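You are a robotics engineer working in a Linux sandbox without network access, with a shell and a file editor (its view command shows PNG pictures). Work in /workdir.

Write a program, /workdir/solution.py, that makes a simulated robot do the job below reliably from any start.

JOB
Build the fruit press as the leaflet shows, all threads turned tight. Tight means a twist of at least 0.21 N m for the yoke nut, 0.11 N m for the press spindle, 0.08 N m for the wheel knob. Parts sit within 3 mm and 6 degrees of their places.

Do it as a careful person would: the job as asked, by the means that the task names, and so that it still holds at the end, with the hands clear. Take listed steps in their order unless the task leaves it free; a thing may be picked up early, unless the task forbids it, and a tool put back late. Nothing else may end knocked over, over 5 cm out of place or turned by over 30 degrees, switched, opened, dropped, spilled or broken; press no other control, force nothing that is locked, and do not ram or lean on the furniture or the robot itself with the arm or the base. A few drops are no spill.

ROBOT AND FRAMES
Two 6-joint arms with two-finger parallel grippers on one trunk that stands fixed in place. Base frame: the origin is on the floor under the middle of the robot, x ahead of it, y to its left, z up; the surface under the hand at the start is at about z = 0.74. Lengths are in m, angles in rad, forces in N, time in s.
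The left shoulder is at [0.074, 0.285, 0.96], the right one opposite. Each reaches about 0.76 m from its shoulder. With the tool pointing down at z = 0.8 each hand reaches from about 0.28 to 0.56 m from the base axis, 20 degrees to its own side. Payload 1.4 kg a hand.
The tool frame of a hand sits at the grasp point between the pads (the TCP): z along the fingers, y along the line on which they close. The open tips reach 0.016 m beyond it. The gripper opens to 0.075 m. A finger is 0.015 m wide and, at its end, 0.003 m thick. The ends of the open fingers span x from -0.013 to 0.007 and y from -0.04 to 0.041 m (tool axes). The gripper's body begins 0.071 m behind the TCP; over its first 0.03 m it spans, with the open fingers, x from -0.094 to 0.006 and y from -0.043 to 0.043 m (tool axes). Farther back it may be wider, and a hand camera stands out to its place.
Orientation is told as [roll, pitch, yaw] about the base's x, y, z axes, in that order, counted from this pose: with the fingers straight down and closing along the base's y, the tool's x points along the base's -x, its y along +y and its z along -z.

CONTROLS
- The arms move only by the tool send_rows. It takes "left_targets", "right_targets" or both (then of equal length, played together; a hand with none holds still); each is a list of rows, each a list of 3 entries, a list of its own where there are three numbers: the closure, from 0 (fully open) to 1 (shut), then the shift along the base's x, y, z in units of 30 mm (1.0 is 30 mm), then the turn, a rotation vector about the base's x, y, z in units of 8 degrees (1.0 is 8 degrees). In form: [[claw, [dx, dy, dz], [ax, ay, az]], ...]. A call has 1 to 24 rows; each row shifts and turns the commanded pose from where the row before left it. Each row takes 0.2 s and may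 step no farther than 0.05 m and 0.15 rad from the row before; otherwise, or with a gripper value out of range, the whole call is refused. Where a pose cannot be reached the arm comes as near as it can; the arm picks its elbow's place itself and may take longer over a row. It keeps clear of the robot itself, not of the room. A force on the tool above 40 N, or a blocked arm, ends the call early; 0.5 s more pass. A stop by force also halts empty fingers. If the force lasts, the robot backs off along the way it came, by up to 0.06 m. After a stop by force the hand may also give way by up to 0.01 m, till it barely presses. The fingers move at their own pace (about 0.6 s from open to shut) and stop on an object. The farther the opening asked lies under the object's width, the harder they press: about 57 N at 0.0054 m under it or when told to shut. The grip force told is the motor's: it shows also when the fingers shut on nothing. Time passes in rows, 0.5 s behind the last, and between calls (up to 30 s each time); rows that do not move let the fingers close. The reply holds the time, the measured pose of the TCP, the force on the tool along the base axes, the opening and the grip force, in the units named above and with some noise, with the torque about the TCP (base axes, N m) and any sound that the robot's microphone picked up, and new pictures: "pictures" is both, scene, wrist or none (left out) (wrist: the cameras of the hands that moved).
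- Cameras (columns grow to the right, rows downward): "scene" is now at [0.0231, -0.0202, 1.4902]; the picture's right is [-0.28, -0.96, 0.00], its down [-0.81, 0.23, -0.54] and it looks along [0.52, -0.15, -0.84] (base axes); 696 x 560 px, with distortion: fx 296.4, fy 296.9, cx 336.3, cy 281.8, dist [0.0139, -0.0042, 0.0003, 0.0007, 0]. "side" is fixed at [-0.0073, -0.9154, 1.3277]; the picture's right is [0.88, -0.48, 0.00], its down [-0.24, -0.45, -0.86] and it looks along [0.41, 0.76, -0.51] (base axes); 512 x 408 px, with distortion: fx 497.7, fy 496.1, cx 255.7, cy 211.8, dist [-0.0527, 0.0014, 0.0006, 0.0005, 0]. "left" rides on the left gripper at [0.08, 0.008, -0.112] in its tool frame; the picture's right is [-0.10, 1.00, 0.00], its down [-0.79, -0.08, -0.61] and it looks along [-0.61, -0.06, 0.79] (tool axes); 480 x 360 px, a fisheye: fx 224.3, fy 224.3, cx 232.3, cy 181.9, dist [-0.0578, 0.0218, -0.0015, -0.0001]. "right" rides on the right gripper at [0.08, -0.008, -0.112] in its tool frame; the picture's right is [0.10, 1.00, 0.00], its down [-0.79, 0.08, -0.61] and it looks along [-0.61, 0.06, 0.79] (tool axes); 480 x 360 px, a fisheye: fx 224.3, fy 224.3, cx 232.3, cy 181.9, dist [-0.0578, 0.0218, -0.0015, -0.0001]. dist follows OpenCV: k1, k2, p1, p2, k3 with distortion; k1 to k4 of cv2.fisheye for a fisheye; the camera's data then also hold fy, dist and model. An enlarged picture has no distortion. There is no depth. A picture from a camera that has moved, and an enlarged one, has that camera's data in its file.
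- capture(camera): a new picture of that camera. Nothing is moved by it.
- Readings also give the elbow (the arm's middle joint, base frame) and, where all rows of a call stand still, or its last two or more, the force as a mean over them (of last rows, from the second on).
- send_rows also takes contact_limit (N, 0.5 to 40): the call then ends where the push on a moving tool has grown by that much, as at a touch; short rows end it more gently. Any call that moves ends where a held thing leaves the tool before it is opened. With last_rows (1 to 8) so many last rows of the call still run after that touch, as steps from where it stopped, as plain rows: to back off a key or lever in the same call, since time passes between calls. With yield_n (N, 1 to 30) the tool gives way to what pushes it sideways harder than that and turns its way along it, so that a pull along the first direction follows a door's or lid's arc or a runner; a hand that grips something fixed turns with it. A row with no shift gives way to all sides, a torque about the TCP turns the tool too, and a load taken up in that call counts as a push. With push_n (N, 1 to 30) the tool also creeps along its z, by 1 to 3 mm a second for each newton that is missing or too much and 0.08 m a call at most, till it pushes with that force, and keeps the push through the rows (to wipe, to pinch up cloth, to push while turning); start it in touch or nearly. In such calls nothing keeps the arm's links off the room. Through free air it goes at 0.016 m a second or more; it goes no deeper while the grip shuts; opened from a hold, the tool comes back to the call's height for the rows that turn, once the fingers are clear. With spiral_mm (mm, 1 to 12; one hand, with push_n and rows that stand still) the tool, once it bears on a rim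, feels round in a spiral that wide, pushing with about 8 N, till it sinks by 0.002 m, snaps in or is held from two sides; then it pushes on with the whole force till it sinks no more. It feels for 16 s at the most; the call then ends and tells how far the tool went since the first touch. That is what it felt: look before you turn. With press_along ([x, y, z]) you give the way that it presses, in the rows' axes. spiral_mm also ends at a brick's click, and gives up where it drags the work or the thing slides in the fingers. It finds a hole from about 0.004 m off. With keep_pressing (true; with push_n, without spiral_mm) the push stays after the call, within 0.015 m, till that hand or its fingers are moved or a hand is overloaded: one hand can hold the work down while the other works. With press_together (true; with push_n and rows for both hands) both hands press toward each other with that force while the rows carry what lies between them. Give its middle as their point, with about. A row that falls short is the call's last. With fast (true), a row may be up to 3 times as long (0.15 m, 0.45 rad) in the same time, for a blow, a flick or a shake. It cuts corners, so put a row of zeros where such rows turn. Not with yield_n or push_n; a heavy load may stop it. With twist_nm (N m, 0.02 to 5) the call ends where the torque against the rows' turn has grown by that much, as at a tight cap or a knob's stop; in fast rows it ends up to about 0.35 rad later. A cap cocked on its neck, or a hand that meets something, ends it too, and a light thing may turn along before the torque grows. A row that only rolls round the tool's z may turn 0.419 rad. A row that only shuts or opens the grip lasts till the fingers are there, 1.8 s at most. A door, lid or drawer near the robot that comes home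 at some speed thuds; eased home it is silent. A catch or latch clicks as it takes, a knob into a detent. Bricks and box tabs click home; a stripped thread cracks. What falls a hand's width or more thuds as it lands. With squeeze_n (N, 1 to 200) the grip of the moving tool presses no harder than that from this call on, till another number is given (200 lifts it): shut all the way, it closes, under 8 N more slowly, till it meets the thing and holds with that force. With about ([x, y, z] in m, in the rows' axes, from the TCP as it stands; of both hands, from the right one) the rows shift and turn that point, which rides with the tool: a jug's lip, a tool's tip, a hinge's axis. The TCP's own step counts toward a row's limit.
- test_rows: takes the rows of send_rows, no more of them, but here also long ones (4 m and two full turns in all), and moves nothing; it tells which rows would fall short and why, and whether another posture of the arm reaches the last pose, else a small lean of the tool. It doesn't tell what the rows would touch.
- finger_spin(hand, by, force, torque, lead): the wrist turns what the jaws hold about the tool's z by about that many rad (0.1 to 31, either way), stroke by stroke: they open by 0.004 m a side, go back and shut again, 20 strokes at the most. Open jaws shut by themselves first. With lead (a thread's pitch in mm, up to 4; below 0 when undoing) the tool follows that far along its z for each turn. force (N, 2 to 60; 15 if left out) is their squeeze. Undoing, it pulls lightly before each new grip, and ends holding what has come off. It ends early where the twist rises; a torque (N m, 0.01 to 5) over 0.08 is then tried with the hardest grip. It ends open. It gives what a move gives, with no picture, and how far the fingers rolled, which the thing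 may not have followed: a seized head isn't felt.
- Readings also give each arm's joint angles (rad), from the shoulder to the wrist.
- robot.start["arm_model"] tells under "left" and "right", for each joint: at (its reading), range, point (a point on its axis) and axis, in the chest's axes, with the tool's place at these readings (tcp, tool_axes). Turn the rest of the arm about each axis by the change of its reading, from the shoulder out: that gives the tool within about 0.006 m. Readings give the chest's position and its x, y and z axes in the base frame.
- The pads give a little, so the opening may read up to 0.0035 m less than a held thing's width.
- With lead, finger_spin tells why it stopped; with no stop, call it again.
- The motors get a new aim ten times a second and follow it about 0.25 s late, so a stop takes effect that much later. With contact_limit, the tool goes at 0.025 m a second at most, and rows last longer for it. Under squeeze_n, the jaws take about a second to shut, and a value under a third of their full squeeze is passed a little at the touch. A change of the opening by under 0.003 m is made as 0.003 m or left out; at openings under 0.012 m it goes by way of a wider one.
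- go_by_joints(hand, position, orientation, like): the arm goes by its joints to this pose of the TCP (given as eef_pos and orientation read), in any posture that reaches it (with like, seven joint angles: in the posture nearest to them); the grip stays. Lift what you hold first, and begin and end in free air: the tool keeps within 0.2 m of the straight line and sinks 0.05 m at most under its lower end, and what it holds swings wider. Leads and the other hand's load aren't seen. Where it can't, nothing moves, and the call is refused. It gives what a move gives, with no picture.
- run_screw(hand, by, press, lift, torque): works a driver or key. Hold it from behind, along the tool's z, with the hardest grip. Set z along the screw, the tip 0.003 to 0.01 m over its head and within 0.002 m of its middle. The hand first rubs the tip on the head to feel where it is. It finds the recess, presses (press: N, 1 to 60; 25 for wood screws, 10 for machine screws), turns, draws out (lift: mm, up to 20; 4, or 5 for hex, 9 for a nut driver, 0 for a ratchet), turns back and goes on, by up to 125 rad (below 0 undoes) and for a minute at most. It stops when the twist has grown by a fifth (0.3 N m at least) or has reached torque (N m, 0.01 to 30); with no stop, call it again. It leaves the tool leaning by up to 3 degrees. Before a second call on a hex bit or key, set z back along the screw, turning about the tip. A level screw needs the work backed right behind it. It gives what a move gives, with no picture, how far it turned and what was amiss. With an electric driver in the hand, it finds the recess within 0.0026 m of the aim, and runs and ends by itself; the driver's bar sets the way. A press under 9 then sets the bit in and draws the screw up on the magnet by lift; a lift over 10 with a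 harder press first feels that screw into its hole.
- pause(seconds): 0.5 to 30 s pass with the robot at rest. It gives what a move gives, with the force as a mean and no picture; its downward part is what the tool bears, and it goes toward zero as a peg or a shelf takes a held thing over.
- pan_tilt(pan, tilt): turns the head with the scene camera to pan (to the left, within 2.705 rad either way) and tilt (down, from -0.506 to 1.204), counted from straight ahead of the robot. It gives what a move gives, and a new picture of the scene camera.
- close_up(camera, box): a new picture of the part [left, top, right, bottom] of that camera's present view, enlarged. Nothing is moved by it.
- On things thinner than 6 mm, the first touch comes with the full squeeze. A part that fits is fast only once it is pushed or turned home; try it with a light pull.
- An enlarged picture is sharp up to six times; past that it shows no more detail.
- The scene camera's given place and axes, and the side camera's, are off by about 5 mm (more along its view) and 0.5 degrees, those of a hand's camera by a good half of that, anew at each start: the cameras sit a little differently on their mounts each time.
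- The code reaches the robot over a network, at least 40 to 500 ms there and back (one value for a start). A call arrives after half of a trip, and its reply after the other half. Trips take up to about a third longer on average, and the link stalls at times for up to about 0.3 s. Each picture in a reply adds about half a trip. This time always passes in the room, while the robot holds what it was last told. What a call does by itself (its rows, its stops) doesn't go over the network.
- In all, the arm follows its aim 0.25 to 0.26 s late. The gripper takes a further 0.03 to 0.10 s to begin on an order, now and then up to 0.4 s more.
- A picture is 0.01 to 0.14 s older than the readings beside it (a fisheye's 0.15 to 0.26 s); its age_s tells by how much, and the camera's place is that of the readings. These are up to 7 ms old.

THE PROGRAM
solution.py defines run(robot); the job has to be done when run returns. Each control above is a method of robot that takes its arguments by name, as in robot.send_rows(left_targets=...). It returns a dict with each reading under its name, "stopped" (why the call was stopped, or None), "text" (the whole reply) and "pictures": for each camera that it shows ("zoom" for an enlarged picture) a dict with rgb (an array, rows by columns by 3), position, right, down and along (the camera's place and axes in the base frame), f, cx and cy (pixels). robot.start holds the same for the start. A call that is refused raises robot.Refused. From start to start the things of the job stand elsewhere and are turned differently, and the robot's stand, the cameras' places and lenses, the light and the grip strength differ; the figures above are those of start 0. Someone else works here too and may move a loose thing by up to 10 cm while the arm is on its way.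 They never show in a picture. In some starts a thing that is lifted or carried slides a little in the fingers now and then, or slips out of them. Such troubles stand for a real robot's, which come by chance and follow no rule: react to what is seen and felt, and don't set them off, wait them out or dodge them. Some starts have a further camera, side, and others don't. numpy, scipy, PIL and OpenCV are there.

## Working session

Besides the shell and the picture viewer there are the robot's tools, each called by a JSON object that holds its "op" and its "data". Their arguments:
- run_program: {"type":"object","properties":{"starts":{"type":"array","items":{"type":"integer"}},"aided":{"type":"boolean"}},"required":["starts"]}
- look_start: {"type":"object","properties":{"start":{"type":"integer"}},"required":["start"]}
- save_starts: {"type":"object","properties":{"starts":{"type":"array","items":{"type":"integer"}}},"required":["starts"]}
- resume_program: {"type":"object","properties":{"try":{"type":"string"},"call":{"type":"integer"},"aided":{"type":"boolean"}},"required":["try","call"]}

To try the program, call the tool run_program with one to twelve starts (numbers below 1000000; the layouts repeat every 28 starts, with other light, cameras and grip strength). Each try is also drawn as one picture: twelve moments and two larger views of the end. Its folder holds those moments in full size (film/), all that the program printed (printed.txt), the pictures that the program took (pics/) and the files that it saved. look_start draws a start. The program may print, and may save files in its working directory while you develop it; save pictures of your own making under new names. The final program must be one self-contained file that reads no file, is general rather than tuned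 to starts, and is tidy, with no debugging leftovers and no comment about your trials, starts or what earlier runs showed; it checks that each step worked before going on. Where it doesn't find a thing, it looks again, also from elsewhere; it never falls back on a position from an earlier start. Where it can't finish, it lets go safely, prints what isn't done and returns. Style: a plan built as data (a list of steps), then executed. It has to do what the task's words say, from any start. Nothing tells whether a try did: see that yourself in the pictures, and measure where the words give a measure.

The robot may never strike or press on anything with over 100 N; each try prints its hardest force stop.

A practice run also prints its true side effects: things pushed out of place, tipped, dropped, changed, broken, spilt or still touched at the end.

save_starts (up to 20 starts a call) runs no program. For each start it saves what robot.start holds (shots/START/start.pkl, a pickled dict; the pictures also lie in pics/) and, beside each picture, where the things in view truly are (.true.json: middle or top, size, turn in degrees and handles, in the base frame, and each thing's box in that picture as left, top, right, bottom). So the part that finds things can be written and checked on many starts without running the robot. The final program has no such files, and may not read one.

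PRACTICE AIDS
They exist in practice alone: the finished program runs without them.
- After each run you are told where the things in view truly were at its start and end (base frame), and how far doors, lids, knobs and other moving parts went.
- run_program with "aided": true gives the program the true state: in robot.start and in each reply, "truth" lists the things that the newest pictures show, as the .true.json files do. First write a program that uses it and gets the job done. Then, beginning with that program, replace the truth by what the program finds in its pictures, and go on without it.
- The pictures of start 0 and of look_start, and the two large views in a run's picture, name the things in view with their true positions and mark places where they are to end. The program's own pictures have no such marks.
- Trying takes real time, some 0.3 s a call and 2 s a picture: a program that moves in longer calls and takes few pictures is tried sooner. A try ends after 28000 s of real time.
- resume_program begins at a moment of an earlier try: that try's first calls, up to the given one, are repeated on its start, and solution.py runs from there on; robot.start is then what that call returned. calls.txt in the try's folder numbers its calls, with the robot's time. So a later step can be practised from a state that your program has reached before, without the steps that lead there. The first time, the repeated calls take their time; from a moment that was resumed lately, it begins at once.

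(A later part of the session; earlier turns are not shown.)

```bash
cd /workdir; ls; wc -l src/*.py; cat src/c_parts.py
```

```text
dev
mont.py
pics
runs
shots
solution.py
src
start0
states
v
worlds
   185 src/a_geometry.py
   194 src/b_solids.py
   136 src/c_parts.py
   290 src/d_vision.py
   111 src/e_survey.py
   396 src/f_world.py
    64 src/g_head.py
   314 src/h_arm.py
   408 src/i_planner.py
   528 src/j_job.py
    56 src/k_plan.py
  2682 total


# ---------------------------------------------------------------- the parts (mm)

POST_X, POST_SHOULDER, STUD_TOP, DISH_FLOOR = 94.2, 142.0, 172.0, 22.0
SIEVE_FLOOR, SIEVE_TOP, STAVE_RING, STAVE_LENGTH = 3.0, 18.0, 50.0, 76.0
HOOP_SKIRT, BLOCK_TOP, CAP_SOCKET, CAP_HEIGHT, YOKE_TOP, BUSH_TOP = 12.0, 84.0, 13.5, 17.0, 16.0, 24.0
THREAD_FOOT, HEX_FOOT, HEX_TOP, SQUARE_TOP, SPINDLE_TOP, WHEEL_TOP = 33.5, 64.2, 82.5, 94.8, 108.0, 13.0
RACK_PITCH, RACK_FLOOR, HOLDER_FLOOR, NUT_SEAT = 55.0, 8.0, 7.5, POST_SHOULDER + YOKE_TOP
NUT_LEAD_IN, SPINDLE_LEAD_IN, KNOB_LEAD_IN = 6.0, 3.7, 5.0

# log(red / green) and log(blue / green), less the table's; how far they may stray; how pale they may get
COLOURS = {'table': (0, 0, 0.12, 0), 'cream': (0.14, -0.23, 0.07, 0.7), 'steel': (0.12, -0.13, 0.05, 0.8),
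           'green': (-0.42, -0.25, 0.2, 0.5), 'wood': (0.41, -0.52, 0.11, 0.55), 'brown': (0.42, -0.33, 0.12, 0.6),
           'copper': (0.62, -0.55, 0.14, 0.4), 'brass': (0.32, -1.1, 0.17, 0.35), 'red': (1.4, -0.3, 0.3, 0.45),
           'black': (0.1, -0.1, 0.12, 0.7)}


def around(count, place, phase=0.0):
    """Copies of a place, evenly turned about z."""
    return [at(R=rz(phase + 2 * np.pi * k / count)) @ place for k in range(count)]


def base_shape():
    """Which of its two like sides bears the spout is left open."""
    solids = [prism(79.8, 18.5, 33, 75.1, show='tT'), prism(75.1, 3, DISH_FLOOR, show='t')]
    solids += [prism(rectangle(4.4, 11), DISH_FLOOR, 25.6, place=place, show='tb')
               for place in around(4, at(64.4), np.pi / 4)]
    for side in around(2, at()):
        solids += [prism(5, 0, 22, place=side @ at(0, -80, 17, rx(np.pi / 2)), show=''),
                   prism(rectangle(31.4, 28.5), 0, 20.8, place=side @ at(93.7), show='tb'),
                   prism(7.4, 20.8, POST_SHOULDER, place=side @ at(POST_X)),
                   prism(3.8, POST_SHOULDER, STUD_TOP, place=side @ at(POST_X), show='ts')]
    return Shape(solids)


def sieve_shape():
    side = np.array([[45.6, 12.4], [54.4, 12.4]])
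    wedge = np.vstack([side, (side * [1, -1] @ rz(np.pi / 5)[:2, :2].T)[::-1]])
    walls = ((57.4, 55.9, SIEVE_TOP, 'tbsT'), (55.9, 54.4, 16.4, 'T'),
             (45.6, 44.1, 16.4, 'tb'), (44.1, 42.6, SIEVE_TOP, 'tTBS'))
    return Shape([prism(60.4, 0, SIEVE_FLOOR, show='t')]
                 + [prism(polygon(10, outer), SIEVE_FLOOR, top, polygon(10, inner), show=show)
                    for outer, inner, top, show in walls]
                 + [prism(wedge, SIEVE_FLOOR, 17, place=place, show='t') for place in around(10, at())])


def rack_shape():
    return Shape([prism(rectangle(95.7, 272.4), 0, RACK_FLOOR, show='b'),
                  prism(rectangle(46.5, 272.4), RACK_FLOOR, 23.7, show='ts')]
                 + [prism(rectangle(14.9, 272.4), RACK_FLOOR, 23.7, place=place, show='ts')
                    for place in around(2, at(40.4))])


def yoke_shape():
    bar = prism(rectangle(214.3, 26), 0, YOKE_TOP)
    bar.mark(4.4, around(2, at(POST_X, z=YOKE_TOP)))
    return Shape([bar, prism(12.6, YOKE_TOP, BUSH_TOP, 8.8, show='tbsT')])


def spindle_shape():
    return Shape([prism(5.8, 0, THREAD_FOOT, show='bs'), prism(6.9, THREAD_FOOT, HEX_FOOT, show='s'),
                  prism(polygon(6, 10.8), HEX_FOOT, HEX_TOP), prism(rectangle(9, 9), HEX_TOP, SQUARE_TOP),
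                  prism(2.4, SQUARE_TOP, SPINDLE_TOP)])


def wheel_shape():
    return Shape([prism(46.3, 1.5, WHEEL_TOP, 38.1), prism(rectangle(20, 20), 0, WHEEL_TOP, rectangle(11.2, 11.2))]
                 + [prism(rectangle(28, 7.2), 2.9, 9.5, place=place, show='tb') for place in around(4, at(24))])


def collared_shape(collar, collar_height, hole, *solids, evidence):
    """A round part whose underside has a collar around a hole."""
    foot = prism(collar, 0, collar_height)
    foot.mark(hole, [at()])
    return Shape([foot, *solids], evidence)


def pinch(x, y, z, axis_deg, width):
    """A place for the pads: a frame between them whose y is the closing line, and the width there."""
    return at(x, y, z, rz((axis_deg - 90) * DEG)), width * MM


@dataclass(eq=False)
class Kind:
    """What is known of a part before it is seen."""
    name: str
    shape: Shape
    colours: tuple
    looks: int               # turns about z at which it looks the same; 0 where it is round
    folds: int               # turns about z at which it fits the hand and its place
    pinches: tuple = ()
    aliases: tuple = ()      # poses in its own frame at which it looks much the same, though it is not
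    rests: tuple = ()        # how else than upright it may lie on the table
    makeshifts: tuple = ()   # pinches that only do for bringing it to where it is taken anew
    topples: bool = False    # whether it stands badly on the bare table
    leans: tuple = ()        # how it may lean on other things after a fall

    @property
    def flips(self):
        return any(R[2, 2] < -0.9 for R in self.rests)


ANY_WAY_UP = (ry(np.pi / 2), ry(np.pi))
BASE = Kind('base', base_shape(), ('cream', 'green', 'steel'), 2, 2,
            tuple(pinch(*77.5 * heading(angle * DEG)[:2], 31, angle, 4.7) for angle in range(30, 151, 10)),
            tuple(around(4, at())[1:]))
SIEVE = Kind('sieve', sieve_shape(), ('steel',), 10, 10, (pinch(STAVE_RING, 0, 11, 0, 14.8), pinch(STAVE_RING, 0, 14, 0, 14.8)))
STAVE = Kind('stave', Shape([prism(rectangle(7.8, 23.6), 0, STAVE_LENGTH)], (0.48, 0.3)), ('wood',), 2, 2,
             (pinch(0, 0, 70, 0, 8),), rests=(ry(np.pi / 2), rx(np.pi / 2)),
             makeshifts=(*(pinch(x, 0, 68, 90, 23.6) for x in (0, 4, 6.5)), *(pinch(0, y, 68, 0, 8) for y in (8, 14))),
             topples=True, leans=tuple(turn(lean * DEG) for turn in (ry, rx) for lean in (72, 50, 25)))
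HOOP = Kind('hoop', Shape([prism(polygon(10, 58.4), HOOP_SKIRT, 14.9, polygon(10, 45.6), show='tTB'),
                           prism(polygon(10, 58.4), 0, HOOP_SKIRT, polygon(10, 55), show='bs')]),
            ('steel',), 10, 10, (pinch(52.2, 0, 13, 0, 12.7),))
BLOCK = Kind('block', Shape([prism(40.1, 0, 13.5), prism(13.8, 13.5, BLOCK_TOP)]), ('wood',), 0, 24,
             (pinch(0, 0, 76, 0, 27.6),), rests=(ry(110.5 * DEG),))
CAP = Kind('cap', collared_shape(17.2, CAP_HEIGHT, 14.8, evidence=(0.48, 0.36)), ('copper',), 0, 24,
           (pinch(0, 0, 12, 0, 34.2),), rests=ANY_WAY_UP, makeshifts=(pinch(0, 0, 5, 0, 34.2),))
YOKE = Kind('yoke', yoke_shape(), ('green', 'brass'), 2, 2, (pinch(0, 0, 11, 90, 26),), rests=(rx(np.pi / 2),),
            makeshifts=(*(pinch(0, 0, z, 0, 25.2) for z in (23, 26)), *(pinch(x, 0, 12, 90, 26) for x in (28, 45))))
NUT = Kind('nut', collared_shape(8.1, 4, 4.5, prism(14.4, 4, 15.4, 4.4, show='tbsT'), evidence=(0.41, 0.31)), ('brass',), 0, 24,
           (pinch(0, 0, 10.5, 0, 29.4),), rests=ANY_WAY_UP, makeshifts=(pinch(0, 0, 5, 0, 29.4),))
SPINDLE = Kind('spindle', spindle_shape(), ('steel',), 2, 6, (pinch(0, 0, 75, 0, 21.6),), tuple(around(24, at())[1:12]),
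               rests=(ry(85.5 * DEG),), makeshifts=(pinch(0, 0, 75, 30, 23.5),), topples=True)
WHEEL = Kind('wheel', wheel_shape(), ('red',), 4, 4, (pinch(29.8, 29.8, 11, 45, 8.6),))
KNOB = Kind('knob', collared_shape(8, 4.5, 3, prism(13.7, 4.5, 13.6), prism(12.7, 13.6, 14.6, show='t'),
                                   prism(9, 14.6, 15, show='b'), evidence=(0.34, 0.25)),
            ('black',), 0, 24, (pinch(0, 0, 10.5, 0, 26.4),), rests=ANY_WAY_UP, makeshifts=(pinch(0, 0, 4.3, 0, 26.4),))
RACK = Kind('rack', rack_shape(), ('brown', 'wood'), 2, 2, aliases=(at(y=-RACK_PITCH), at(y=RACK_PITCH)))
HOLDER = Kind('holder', Shape([prism(rectangle(59.2, 59.2), 0, HOLDER_FLOOR, show='tb'),
                               prism(15.7, HOLDER_FLOOR, 33.4, 6.4, show='tbsT')]), ('brown',), 4, 4)

LEAST_MATCH = {BASE: 0.45, RACK: 0.5, SIEVE: 0.5, HOOP: 0.6, BLOCK: 0.7, YOKE: 0.7, HOLDER: 0.5, WHEEL: 0.48, CAP: 0.76,
               NUT: 0.62, KNOB: 0.66, STAVE: 0.73, SPINDLE: 0.6}      # share of edges that have to be in a picture
RACK_SLOTS = [at(row, RACK_PITCH * k, RACK_FLOOR) for row in (-28.1, 28.1) for k in range(-2, 3)]
```

```bash
cd /workdir; cat src/i_planner.py; cat dev/y2.py; cat dev/allplan.sh; cat dev/p2.py
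```

```text
# ---------------------------------------------------------------- planning moves

@dataclass
class Thread:
    torque: float               # N m that count as tight
    travel: float               # from where it starts to where it is tight
    pitch: float


@dataclass(eq=False)
class Place:
    """Where a thing is to go."""
    support: Thing              # None for the table
    local: np.ndarray           # the pose there
    gates: tuple = ()           # where the thing enters something on its way down: height over the place, and play
    thread: Thread = None

    @property
    def pose(self):
        return self.support.pose @ self.local if self.support else self.local

    @property
    def slack(self):
        play = min([play for _, play in self.gates], default=0) / MM
        if self.thread:
            return doubt((0.4, 0.4, 2), (0.7, 0.7, 2))
        return doubt((play / 2, play / 2, 0.4), (1.5, 1.5, 1)) if self.support else ON_TABLE

    @property
    def entry(self):
        """Where the thing is set down; a threaded one goes on from there by turning."""
        return raised(self.pose, self.thread.travel if self.thread else 0)


@dataclass
class Grasp:
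    arm: Arm
    pose: np.ndarray            # of the hand
    turn: float                 # of the pinch about the thing's z, a multiple of its fold
    width: float                # of the thing between the pads
    opening: float              # of the fingers on their way in and out
    gap: float                  # the room that they have then
    cost: float
    firm: bool                  # or a makeshift


@dataclass
class Move:
    take: Grasp
    give: Grasp
    place: Place
    cost: float

    @property
    def fold(self):
        """How the thing will be turned in its place."""
        return at(R=rz(self.give.turn - self.take.turn))


def cheapest(options):
    return min(filter(None, options), key=lambda option: option.cost, default=None)


def turned_about(T, centre, angle):
    """The pose T, turned about the upright through the centre."""
    return pose(centre, rz(angle)) @ pose(-centre) @ T


class Planner:
    TILTS = np.arange(-180, 180, 10) * DEG                  # of the hand on a thing, about the closing line
    GAPS = ((10 * MM, 0.0), (6 * MM, 0.4), (3.5 * MM, 1.5))     # and their costs
    TRAVEL_HEIGHTS = (0.11, 0.05)                           # of an empty hand, and of a load
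    LEAST_ROOM, MOST_LEAN, SPARE_HEIGHT = 0.03, 72 * DEG, 0.016
    HANDOVER_COST, WOBBLE_COST = 3.0, 12.0
    TUCKED, WELL_BENT = np.array([-0.15, 1.2, 1.35, 0.0]), 0.8      # the joints between azimuth and roll; the elbow

    def __init__(self, world, arms):
        self.world, self.arms = world, arms
        self.whim, self.chance = 0.0, np.random.default_rng(0)      # after a mishap, whim makes it try another way

    @staticmethod
    def arm_clear(arm, joints, terrain):
        _, points, axes = chain(arm.hand, joints)
        elbow, knuckle, wrist = points[2:5]
        motor = wrist + np.outer((0, 0.035, 0.07), axes[4])
        return terrain.clear(np.vstack([np.linspace(elbow, knuckle, 7)[2:], motor]), 45)

    def hand_fits(self, arm, T, opening, terrain, rise=0.0):
        tips, rest = hand_clouds(opening)
        return (terrain.clear(apply(T, tips), 2, 0.5) and terrain.clear(apply(T, rest), 4, 2)
                and self.arm_clear(arm, arm.joints_for(T), terrain)
                and all(clears_robot(arm.hand, arm.joints_for(raised(T, height)), opening) for height in {0.0, rise}))

    @staticmethod
    def rise(points, terrain, margin=8):
        """How far the points have to be lifted to be clear of everything."""
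        return max(0.0, margin * MM - terrain.above(points, margin).min())

    def headroom(self, arm, T, opening, terrain):
        """How high over T the hand is well clear of everything, as far as it reaches."""
        heights = np.linspace(0, self.rise(apply(T, arm.cloud(opening)), terrain, 15), 24)
        line = arm.joints_for(np.array([raised(T, height) for height in heights[1:]]))
        return heights[np.argmin([joint_room(joints) >= 0.02 and clears_robot(arm.hand, joints, opening)
                                  for joints in line] + [False])]

    @staticmethod
    def holding(arm, T, grasp):
        """The pose of the hand at which the thing in it is at T; a round thing may be turned any way."""
        turn = 0 if arm.held.kind.looks else yaw_of(inv(T) @ grasp.pose @ arm.hold)
        return T @ at(R=rz(turn)) @ inv(arm.hold)

    def sweep(self, arm, T, centre, way, limit=3.3):
        """How far the hand can turn from T about the upright through the centre, that way round."""
        angles = np.arange(0.1, limit, 0.1)
        room = joint_room(arm.joints_for(np.array([turned_about(T, centre, way * angle) for angle in angles])))
        return 0.1 * np.argmax(np.r_[room, -1] < self.LEAST_ROOM)

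    @functools.lru_cache(maxsize=32)
    def styles(self, kind):
        """The ways to hold a thing: the hand's pose on it, the width between the pads, and 0 or a makeshift's cost."""
        return tuple(zip(*((frame @ at(R=rz(flip) @ ry(-tilt)) @ pose(-PAD), width,
                            (index >= len(kind.pinches)) * (1 + 0.15 * index))
                           for index, (frame, width) in enumerate(kind.pinches + kind.makeshifts)
                           for flip in ((0, np.pi) if kind.looks else (0,)) for tilt in self.TILTS)))

    def grasps(self, kind, T, terrain, rise, threaded=False, only=None):
        """For each arm and way to hold a thing at T, the best grasp from which the hand can rise that far."""
        holds, widths, penalties = self.styles(kind)
        poses = T @ np.array(around(kind.folds, at()))[:, None] @ np.array(holds)
        folds, styles = np.nonzero(poses[..., 2, 2] > np.cos(self.MOST_LEAN))
        poses, found = poses[folds, styles], {}
        for arm in self.arms:
            joints = arm.joints_for(poses)
            room, spare = (np.minimum(joint_room(joints), joint_room(arm.joints_for(pose(UP * height) @ poses)))
                           for height in (rise, rise + self.SPARE_HEIGHT))
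            leans = (np.arccos(poses[:, 2, 2].clip(max=1)) / (25 * DEG)) ** 2
            costs = 3 * leans if threaded else leans + 0.1 * joints[:, 5] ** 2
            costs += sum(0.15 / (free.clip(0, 0.5) + 0.05) for free in (room, spare)) + np.array(penalties)[styles]
            costs += self.whim * self.chance.random(costs.shape)
            for index in sorted(np.flatnonzero(room > self.LEAST_ROOM), key=costs.item):
                hand, cost, style = poses[index], costs[index], styles[index]
                best, width = found.get((arm, style)), widths[style]
                if (best and best.cost <= cost) or (only is not None and (arm, style) not in only):
                    continue
                if threaded:
                    stroke = self.sweep(arm, hand, T[:3, 3], -1)
                    cost += 3.3 - stroke if stroke >= 1.2 else np.inf
                for gap, more in self.GAPS:
                    turn, opening = 2 * np.pi * folds[index] / kind.folds, width + 2 * gap
                    if cost + more < (best.cost if best else np.inf) and self.hand_fits(arm, hand, opening, terrain, rise):
                        found[arm, style] = Grasp(arm, hand, turn, width, opening, gap, cost + more, not penalties[style])
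                        break
        return found

    def grasps_at(self, thing, T, without, threaded=False, only=None):
        """The grasps on a thing at T, given the terrain without it."""
        shape = thing.kind.shape
        rise = self.rise(apply(T, shape.skin), without)
        return self.grasps(thing.kind, T, Terrain(without.heights, [(shape, T)]), rise, threaded, only)

    def turning_grasp(self, thing):
        grasp = cheapest(self.grasps_at(thing, thing.pose, self.world.terrain([thing]), True).values())
        if not grasp:
            raise Failed(f'no hand gets at the {thing.name}')
        return grasp

    @staticmethod
    def pair(takes, gives, place):
        return cheapest(Move(take, gives[key], place, take.cost + gives[key].cost)
                        for key, take in takes.items() if key in gives)

    def stops(self, thing, without, spacing=0.045, R=np.eye(3)):
        """Free places where a thing can lie for a while, turned by R."""
        shape, spots = thing.kind.shape, ground_grid(spacing)
        spots = spots[self.world.room_around(spots) > 0.05]
        turns = np.arange(8 if abs(R[2, 2]) < 0.9 else 4 if thing.kind.folds == 2 else 1) * np.pi / 4
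        rest, skin = shape.lying(R), shape.skin[::3]
        places = [Place(None, flat(x, y, turn) @ rest) for x, y, _ in spots for turn in turns]
        return [place for place in places if without.clear(points := apply(place.pose, skin), 18, -1)
                and without.clear(points, 45, -100) and self.world.room_around(points).min() > 0.025]

    def stopovers(self, thing, without, first, last):
        """Groups of stops on a thing's way from the first arm to the last; each group may lead on to those before it."""
        def handy_for(arms, R=np.eye(3)):
            return sorted(self.stops(thing, without, R=R), key=lambda stop: max(
                abs(norm(stop.pose[:2, 3] - SHOULDER[arm.hand][:2]) - 0.36) for arm in arms))
        yield [home for home in self.world.homes(thing)
               if without.clear(apply(home.pose, thing.kind.shape.skin * 0.8), 0, -3)] + handy_for([first, last])[:16]
        for R in thing.kind.rests if tilt_of(thing.pose) > 20 * DEG else ():
            yield handy_for([first], R)[:48]
        yield handy_for([first])[:50]

    def choose_end(self, stave):
        """Of a stave that lies, either end may become the top: takes the one that is easier to get at."""
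        def cost(T):
            takes = self.grasps_at(stave, T, without).values()
            return min([take.cost + (tilt_of(inv(T) @ take.pose) / (25 * DEG)) ** 2 for take in takes], default=np.inf)
        without = self.world.terrain([stave])
        stave.local = min(stave.local, stave.local @ at(z=STAVE_LENGTH, R=ry(np.pi)), key=cost)

    def fairest(self, takes, gives, rivals):
        """The straight move to one of the places that is best, counting how hard it makes it for the rivals."""
        def moves(takes):
            return [self.pair(takes, gives[place], place) for place in gives]

        def in_all(column):
            rest = np.delete(costs, column, 1)
            return mine[column].cost + rest[linear_sum_assignment(rest)].sum()
        mine, terrain = moves(takes), self.world.terrain()
        costs = np.reshape([min(move.cost if move else np.inf, self.WOBBLE_COST) for rival in rivals
                            for move in moves(self.grasps(rival.kind, rival.pose, terrain, 0.025))], (-1, len(mine)))
        return mine[min(np.flatnonzero(mine), key=in_all, default=0)]

    def move(self, thing, places, rivals=()):
        """The next move that brings a thing to one of the places, straight or by a stop where it is taken anew; or None."""
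        if thing.kind is STAVE and not thing.support:
            self.choose_end(thing)
        without = self.world.terrain([thing])
        takes = self.grasps_at(thing, thing.pose, without)
        gives = {place: {key: grasp for key, grasp in self.grasps_at(thing, place.entry, without, bool(place.thread)).items()
                         if grasp.firm} for place in places}
        ends = [grasp for grasps in gives.values() for grasp in grasps.values()]
        if not ends:
            raise Failed(f'no hand gets at the place of the {thing.name}')
        if not takes:
            return None
        best = self.fairest(takes, gives, rivals)
        take, give = cheapest(takes.values()), cheapest(ends)
        if best and best.cost < take.cost + give.cost + self.HANDOVER_COST + 1.5:
            return best
        onward = [(grasps, 0.0) for grasps in gives.values()]       # grasps at a stop, and the cost of the way on
        for stops in self.stopovers(thing, without, take.arm, give.arm):
            for stop in stops:
                there = self.grasps_at(thing, stop.pose, without)
                rest = min([there[key].cost + grasps[key].cost + more for grasps, more in onward
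                            for key in there.keys() & grasps.keys()], default=None)
                if rest is not None:
                    wobbly = thing.kind.topples and stop.support is None and tilt_of(stop.pose) < 20 * DEG
                    onward.append((there, rest + self.HANDOVER_COST + self.WOBBLE_COST * wobbly))
                    if first := self.pair(takes, there, stop):
                        first.cost += onward[-1][1]
                        best = cheapest([best, first])
            if best:
                break
        return best

    def hooks(self, thing, way, terrain):
        """Ways to set the shut fingers behind an edge of a thing so that they can draw it that way, the best first."""
        shape, opening, gap, found = thing.kind.shape, 2 * MM, 4 * MM, []
        alone, (tips, rest) = Terrain(0 * terrain.heights, [(shape, thing.pose)]), hand_clouds(opening)
        spots = thing.middle - np.outer(np.arange(-shape.radius, shape.radius + 0.04, MM), way)
        for arm, roll, lean in itertools.product(self.arms, (0, 90 * DEG, -90 * DEG), np.arange(0, 66, 4) * DEG):
            R = rz(bearing(thing.middle - SHOULDER[arm.hand])) @ ry(-lean) @ rz(roll)
            if lean > 30 * DEG and way @ heading(bearing(SHOULDER[arm.hand] - thing.middle)) < 0.9:
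                continue
            ends = tips @ R.T
            starts = spots - ends[ends[:, 2] < ends[:, 2].min() + 0.5 * MM].mean(0)
            rises = -alone.above(starts[:, None] + np.vstack([tips, rest[rest[:, 2] < 0.03]]) @ R.T, 0).min(1)
            depths = np.maximum.accumulate(rises) - rises
            for depth in np.array([9, 6, 4, 2.5, 1.5]) * MM:
                first = np.argmax(depths >= depth)
                if not first or first + 3 >= len(spots):
                    continue
                T = pose(starts[first + (3 if depth > 3 * MM else 0)] + UP * rises[first], R)
                joints = arm.joints_for(np.array([T, raised(T, depth + self.SPARE_HEIGHT)]))
                room = joint_room(joints).min()
                if room > 0 and terrain.clear(apply(T, rest), 2, 0) and self.arm_clear(arm, joints[0], terrain):
                    cost = (lean / (25 * DEG)) ** 2 + 30 * MM / depth + 0.3 / (min(room, 0.5) + 0.05)
                    found.append(Grasp(arm, T, 0, 0, opening, gap, cost + self.whim * self.chance.random(), False))
        return sorted(found, key=lambda hook: hook.cost)

    def rake(self, thing):
        """A hook and a shift that draw a thing over the table to where it is easier to take."""
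        def trouble(shift):
            takes = self.grasps_at(thing, shifted(thing.pose, shift), without).values()
            return min([take.cost + 3 * (not take.firm) for take in takes], default=50) + 25 * norm(shift)

        def passes(hook, shift):
            return all(joint_room(hook.arm.joints_for(T)) > 0 and self.hand_fits(hook.arm, T, hook.opening, without)
                       for T in (shifted(hook.pose, share * shift) for share in shares))
        without, skin = self.world.terrain([thing]), apply(thing.pose, thing.kind.shape.skin[::3])
        homeward = bearing(min((shoulder - thing.middle for shoulder in SHOULDER.values()), key=norm))
        options, shares = [], np.linspace(0, 1, 6)
        for aside in np.r_[15, -15, -150:181:30] * DEG if skin[:, 2].max() < TABLE_Z + 0.03 else ():
            hooks = self.hooks(thing, heading(homeward + aside), self.world.terrain())[:12]
            for shift in np.outer((0.025, 0.05, 0.075, 0.1), heading(homeward + aside)):
                if (self.world.room_around(thing.middle + shift) < min(0.03, self.world.room_around(thing.middle))
                        or not all(without.clear(skin + share * shift, 2, -2) for share in shares[1:])):
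                    break
                hook = next((hook for hook in hooks if passes(hook, shift)), None)
                options += [(trouble(shift) + hook.cost + 3 * abs(aside), hook, shift)] if hook else []
        if not options:
            raise Failed(f'no hand gets the {thing.name} to its place')
        return min(options, key=lambda option: option[0])[1:]

    def move_aside(self, thing, keep_free, goal):
        """A move that takes a thing off the ground that these shapes cover, to where it is handy for the goal."""
        without = self.world.terrain([thing])
        takes = self.grasps_at(thing, thing.pose, without)
        shoulder = min(SHOULDER.values(), key=lambda shoulder: norm(shoulder - goal))
        stops = sorted(self.stops(thing, Terrain(without.heights, keep_free), 0.025),
                       key=lambda stop: abs(norm(stop.pose[:2, 3] - shoulder[:2]) - 0.33)
                       + 0.3 * norm(stop.pose[:3, 3] - thing.pose[:3, 3]))
        after = Terrain(without.heights, keep_free[-1:])
        for stop in stops:
            move = self.pair(takes, self.grasps_at(thing, stop.pose, after, only=takes), stop)
            if move and move.cost < cheapest(takes.values()).cost + 4:
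                return move
        return None

    def sites(self):
        """Where to pull the base so that the hands reach over it better, and what lies in the way; the best first."""
        world = self.world
        start, outline = world.base.pose, apply(world.base.pose, BASE.shape.cloud(8 * MM)) * [1, 1, 0] + UP * TABLE_Z
        near_rack = min(HANDS, key=lambda hand: norm(SHOULDER[hand] - world.rack.middle))
        loose = [thing for thing in world.located([world.base, world.rack, world.holder])]
        fixed = world.terrain([world.base, *loose], walls=False)
        skins = {thing: apply(thing.pose, thing.kind.shape.skin[::3]) * [1, 1, 0] + UP * TABLE_Z for thing in loose}
        footprint = Terrain(0 * world.floor, [(BASE.shape, start)])

        def reach_cost(point):
            away = {hand: norm(point[:2] - SHOULDER[hand][:2]) for hand in HANDS}
            return 40 * max(0, min(away.values()) - 0.385) + 15 * max(0, away[near_rack] - 0.41)
        found = []
        for angle in yaw_of(start) + np.r_[30:151:5, 210:331:5] * DEG:
            in_way, best = set(), (reach_cost(start[:3, 3]) - 0.4, None, [])
            for shift in np.outer(np.arange(0.02, 0.3, 0.01), heading(angle)):
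                if world.room_around(start[:3, 3] + shift) < 0.07 or not fixed.clear(outline + shift, 15, -1):
                    break
                in_way |= {thing for thing in loose if not footprint.clear(skins[thing] - shift, 15, -1)}
                cost = reach_cost(start[:3, 3] + shift) + 2 * norm(shift) + sum(
                    0.1 + 10 * thing.kind.shape.radius for thing in in_way)
                if cost < best[0]:
                    best = (cost, shifted(start, shift), [thing for thing in loose if thing in in_way])
            found.append(best)
        return [(goal, in_way) for _, goal, in_way in sorted(found, key=lambda site: site[0]) if goal is not None]

    def pull(self, goal, in_way):
        """A grasp on the base's rim, on the side toward the goal, for when nothing is in the way any longer; or None."""
        base, options = self.world.base, []
        before, after = self.world.terrain(in_way), self.world.terrain([base, *in_way], [(BASE.shape, goal)])
        shift = goal[:3, 3] - base.pose[:3, 3]
        for (frame, width), side in itertools.product(BASE.pinches, around(2, at())):
            askew = abs(wrap(bearing(apply(base.pose @ side, frame[:3, 3]) - base.pose[:3, 3]) - bearing(shift)))
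            if askew < 16 * DEG:
                rim = Kind('rim', BASE.shape, (), 1, 1, ((side @ frame, width),))
                move = self.pair(self.grasps(rim, base.pose, before, 0.03), self.grasps(rim, goal, after, 0.03), None)
                options += [(move.cost + 10 * askew, move.take)] if move else []
        return min(options, key=lambda option: option[0], default=(0, None))[1]

    def outlook(self, arm, point, side=0.0):
        """A pose well over everything from which the hand's camera looks at the point, turned about that far aside."""
        terrain, cloud = self.world.terrain(), np.vstack(hand_clouds(WIDEST))
        turns = sorted(np.arange(-180, 180, 20) * DEG, key=lambda turn: abs(turn - side))
        for turn, height, tilt in itertools.product(turns, (0.22, 0.17, 0.26), (0, 20 * DEG, -20 * DEG)):
            R = rz(bearing(point - SHOULDER[arm.hand]) + turn) @ ry(-tilt)
            ray = R @ arm.mount[:3, 2]
            T = pose(point + ray * height / ray[2], R)
            joints = arm.joints_for(T)
            if (joint_room(joints) > 0.1 and terrain.clear(apply(T, cloud), 45 if arm.calibration.looks < 2 else 20)
                    and self.arm_clear(arm, joints, terrain) and clears_robot(arm.hand, joints, WIDEST)):
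                return T
        return None

    def route(self, arm, T, opening=None):
        """Three runs of joint angles that lead to T: straight up, across above everything, straight down; or None."""
        terrain, begin = self.world.terrain(), arm.calibration.pose_at(arm.target)
        opening = opening or arm.opening
        cloud = arm.cloud(opening)
        if joint_room(arm.joints_for(T)) < -0.03:
            raise Failed(f'the {arm.hand} arm does not reach that far')
        far = norm(T[:2, 3] - begin[:2, 3]) > 0.05

        def upward(end, cloud, margin, spare):
            points = apply(end, cloud)
            needed = self.rise(points, terrain, margin)
            wanted = max(needed + spare, far * (TABLE_Z + self.TRAVEL_HEIGHTS[bool(arm.held)] - points[:, 2].min()))
            line = np.array(arm.line_up(end, wanted, 2 * MM))
            heights = np.array([arm.calibration.pose_at(joints)[2, 3] for joints in line]) - end[2, 3]
            free = np.cumprod([clears_robot(arm.hand, joints, opening) for joints in line]) & (joint_room(line) > 0.08)
            height = heights[(free > 0) | (heights < needed + MM)].max()
            return arm.line_up(end, max(height - 0.1 * MM, 0), 0.02) if height >= needed - 2 * MM else None

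        def across(corners, margin):
            path = []
            for a, b in zip(corners, corners[1:]):
                ends = [forward(arm.hand, joints) for joints in (a, (a + b) / 2, b)]
                steps = [twist_of(inv(A) @ B) for A, B in zip(ends, ends[1:])]
                count = int(sum(max(norm(step[:3]) / 0.042, norm(step[3:]) / 0.13) for step in steps)) + 1
                fine = np.linspace(a, b, 3 * count + 1)[1:] if norm(b - a) else []
                if not all(terrain.clear(apply(arm.calibration.pose_at(joints), cloud), margin, margin - 2)
                           and self.arm_clear(arm, joints, terrain)
                           and (margin < 5 or clears_robot(arm.hand, joints, opening)) for joints in fine):
                    return None
                path += list(fine[2::3])
            return path

        for margin, spare in itertools.product((15, 8, 3), (0.0, 0.05, 0.11, 0.2)):
            up, down = upward(begin, arm.cloud(), margin, spare), upward(T, cloud, margin, spare)
            for share in (0, 0.2, 0.4, 0.7, 1) if up and down else ():
                corners = [end + BENDING * far * max(0, self.WELL_BENT - end[2]) for end in (up[-1], down[-1])]
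                corners = [end + share * (np.r_[end[0], self.TUCKED, end[5]] - end) for end in corners]
                path = across([up[-1], *corners, down[-1]], margin)
                if path is not None:
                    return up[1:], path, down[::-1]
        return None
from lib import *
rng=np.random.default_rng(0); out=[]
for yaw in np.r_[np.arange(-180,0,7.5),-46,-46,-46,-46,-45,-47]:
    B=flat(0.367+rng.uniform(0,.001),0.065+rng.uniform(0,.001),yaw*DEG); B[2,3]=TABLE_Z
    T=Terrain(np.zeros(Terrain.CELLS,np.int16),[(BASE.shape,B)])
    out.append(f'{yaw:.0f}:{Planner.rise(apply(B@at(z=POST_SHOULDER),YOKE.shape.skin),T)*1e3:.0f}')
print(*out)
s=YOKE.shape.skin*1e3; print(len(s)); print(s[(np.abs(s[:,0]-94)<20)&(s[:,2]<1)].round(1).tolist())
export OMP_NUM_THREADS=1 OPENBLAS_NUM_THREADS=1; cd /workdir/dev
python3 p2.py {0..9} > /tmp/pa.txt 2>&1 & python3 p2.py {10..19} > /tmp/pb.txt 2>&1; wait; cat /tmp/pa.txt /tmp/pb.txt
# the whole job on a perfect kinematic robot, without pictures

from wrap import *
W=sys.modules["wrap"]; W.log=lambda *a:None; W.save=lambda *a,**k:None
OUT=[]; S=dict(width=None,rows=0,turn=0)
class R0:
    def __init__(s,n): s.start=pickle.load(open(f'/workdir/shots/{n}/start.pkl','rb'))
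def send(a,rows,**k):
    S['rows']+=len(rows)+5; a.motors=a.target-a.play*a.sides
    a.opening=max((1-a.closure)*WIDEST,S['width'] if a.closure==1 else 0)
    if 'twist_nm' in k:
        th,pl=S['screw']; S['turn']+=th.pose[2,3]-pl.pose[2,3]<.0004
        if S['turn']>0:
            if S['turn']>1: a.target=S['t']; a.motors=a.target-a.play*a.sides
            else: a.target=(S['t']+a.target)/2; a.motors=a.target-a.play*a.sides
            S['t']=a.target; raise Blocked('twist')
    S['t']=a.target
Arm._send=send
class Seen: fits=True
def look(j,arm,wanted=(),points=None,half=0):
    arm.calibration.looks+=1
    for t in j.world.things: t.sighting=Seen; t.doubt=np.minimum(t.doubt,.01) if t.doubt is not None else None
Job.look=look
def rf(j,t,g): S['width']=g.width; S['turn']=0
hook(Job,'reach_for',rf); hook(Job,'screw',lambda j,t,p,*a:S.update(screw=(t,p)))
def bc(j,th,mv):
    a=mv.take.arm; OUT.append((th.name.split()[-1][:5]+':' if th.kind is not STAVE else '')+f'{a.hand[0]}{np.degrees(tilt_of(mv.take.pose)):.0f}'+('' if mv.take.firm else 'm')+('' if mv.take.gap>.009 else f'g{mv.take.gap*1e3:.0f}')+('' if mv.give.gap>.009 else f'G{mv.give.gap*1e3:.0f}')+(f's{j.planner.sweep(a,mv.give.pose,mv.place.pose[:3,3],-1):.1f}' if mv.place.thread else '')+('>' if mv.place.support in (None,j.world.rack,j.world.holder) else ''))
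hook(Job,'carry',bc)
hook(Job,'pull',lambda j,g,s:OUT.append(f'pull{norm(s)*1e3:.0f}{g.arm.hand[0]}'))
hook(Job,'rake',lambda j,t,g,s:OUT.append(f'SLIDE {t.name} {g.arm.hand[0]}{np.degrees(tilt_of(g.pose)):.0f} {fmt(s*1e3,0)}'))
def rec(j,m): raise KeyError(m)
Job.recover=rec; World.find_side=lambda *a:None; Job.caught=lambda *a:True
def make(n):
    w=load(f'/workdir/worlds/{n}.pkl'); job=G['job']=Job(R0(n)); job.world=job.planner.world=job.head.world=w
    for t,xy in {7:{w.cap:(0.385,0.098),w.nuts[1]:(0.363,0.033),w.knob:(0.352,-0.03)},1:{w.cap:(0.21,-0.287)},12:{w.wheel:(0.2,0.55)}}.get(n,{}).items():
        if not t.located: t.put(flat(*xy),None,ON_TABLE)
    for a in job.arms: a.target=a.farthest=job.PARKED[a.hand].copy(); a.motors=a.target.copy(); a.parked=True; a.aim=forward(a.hand,a.motors); a.opening=.07; a.mount_known=True
    return job
def whole(job):
    for st in make_plan(job.world): job.do(st)
if __name__=='__main__':
  for n in map(int,sys.argv[1:]):
    t0=time.time(); OUT.clear(); S['rows']=0; job=make(n)
    try: whole(job)
    except KeyError as e: e=e.args[0]; OUT.append('FAILED '+str(e)+' @'+'<'.join(f.name for f in traceback.extract_tb(e.__traceback__)[::-1] if f.name!='g')[:40])
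    print(n,' '.join(OUT),f"[{S['rows']*.2:.0f}s {time.time()-t0:.0f}cpu]",flush=True)
```

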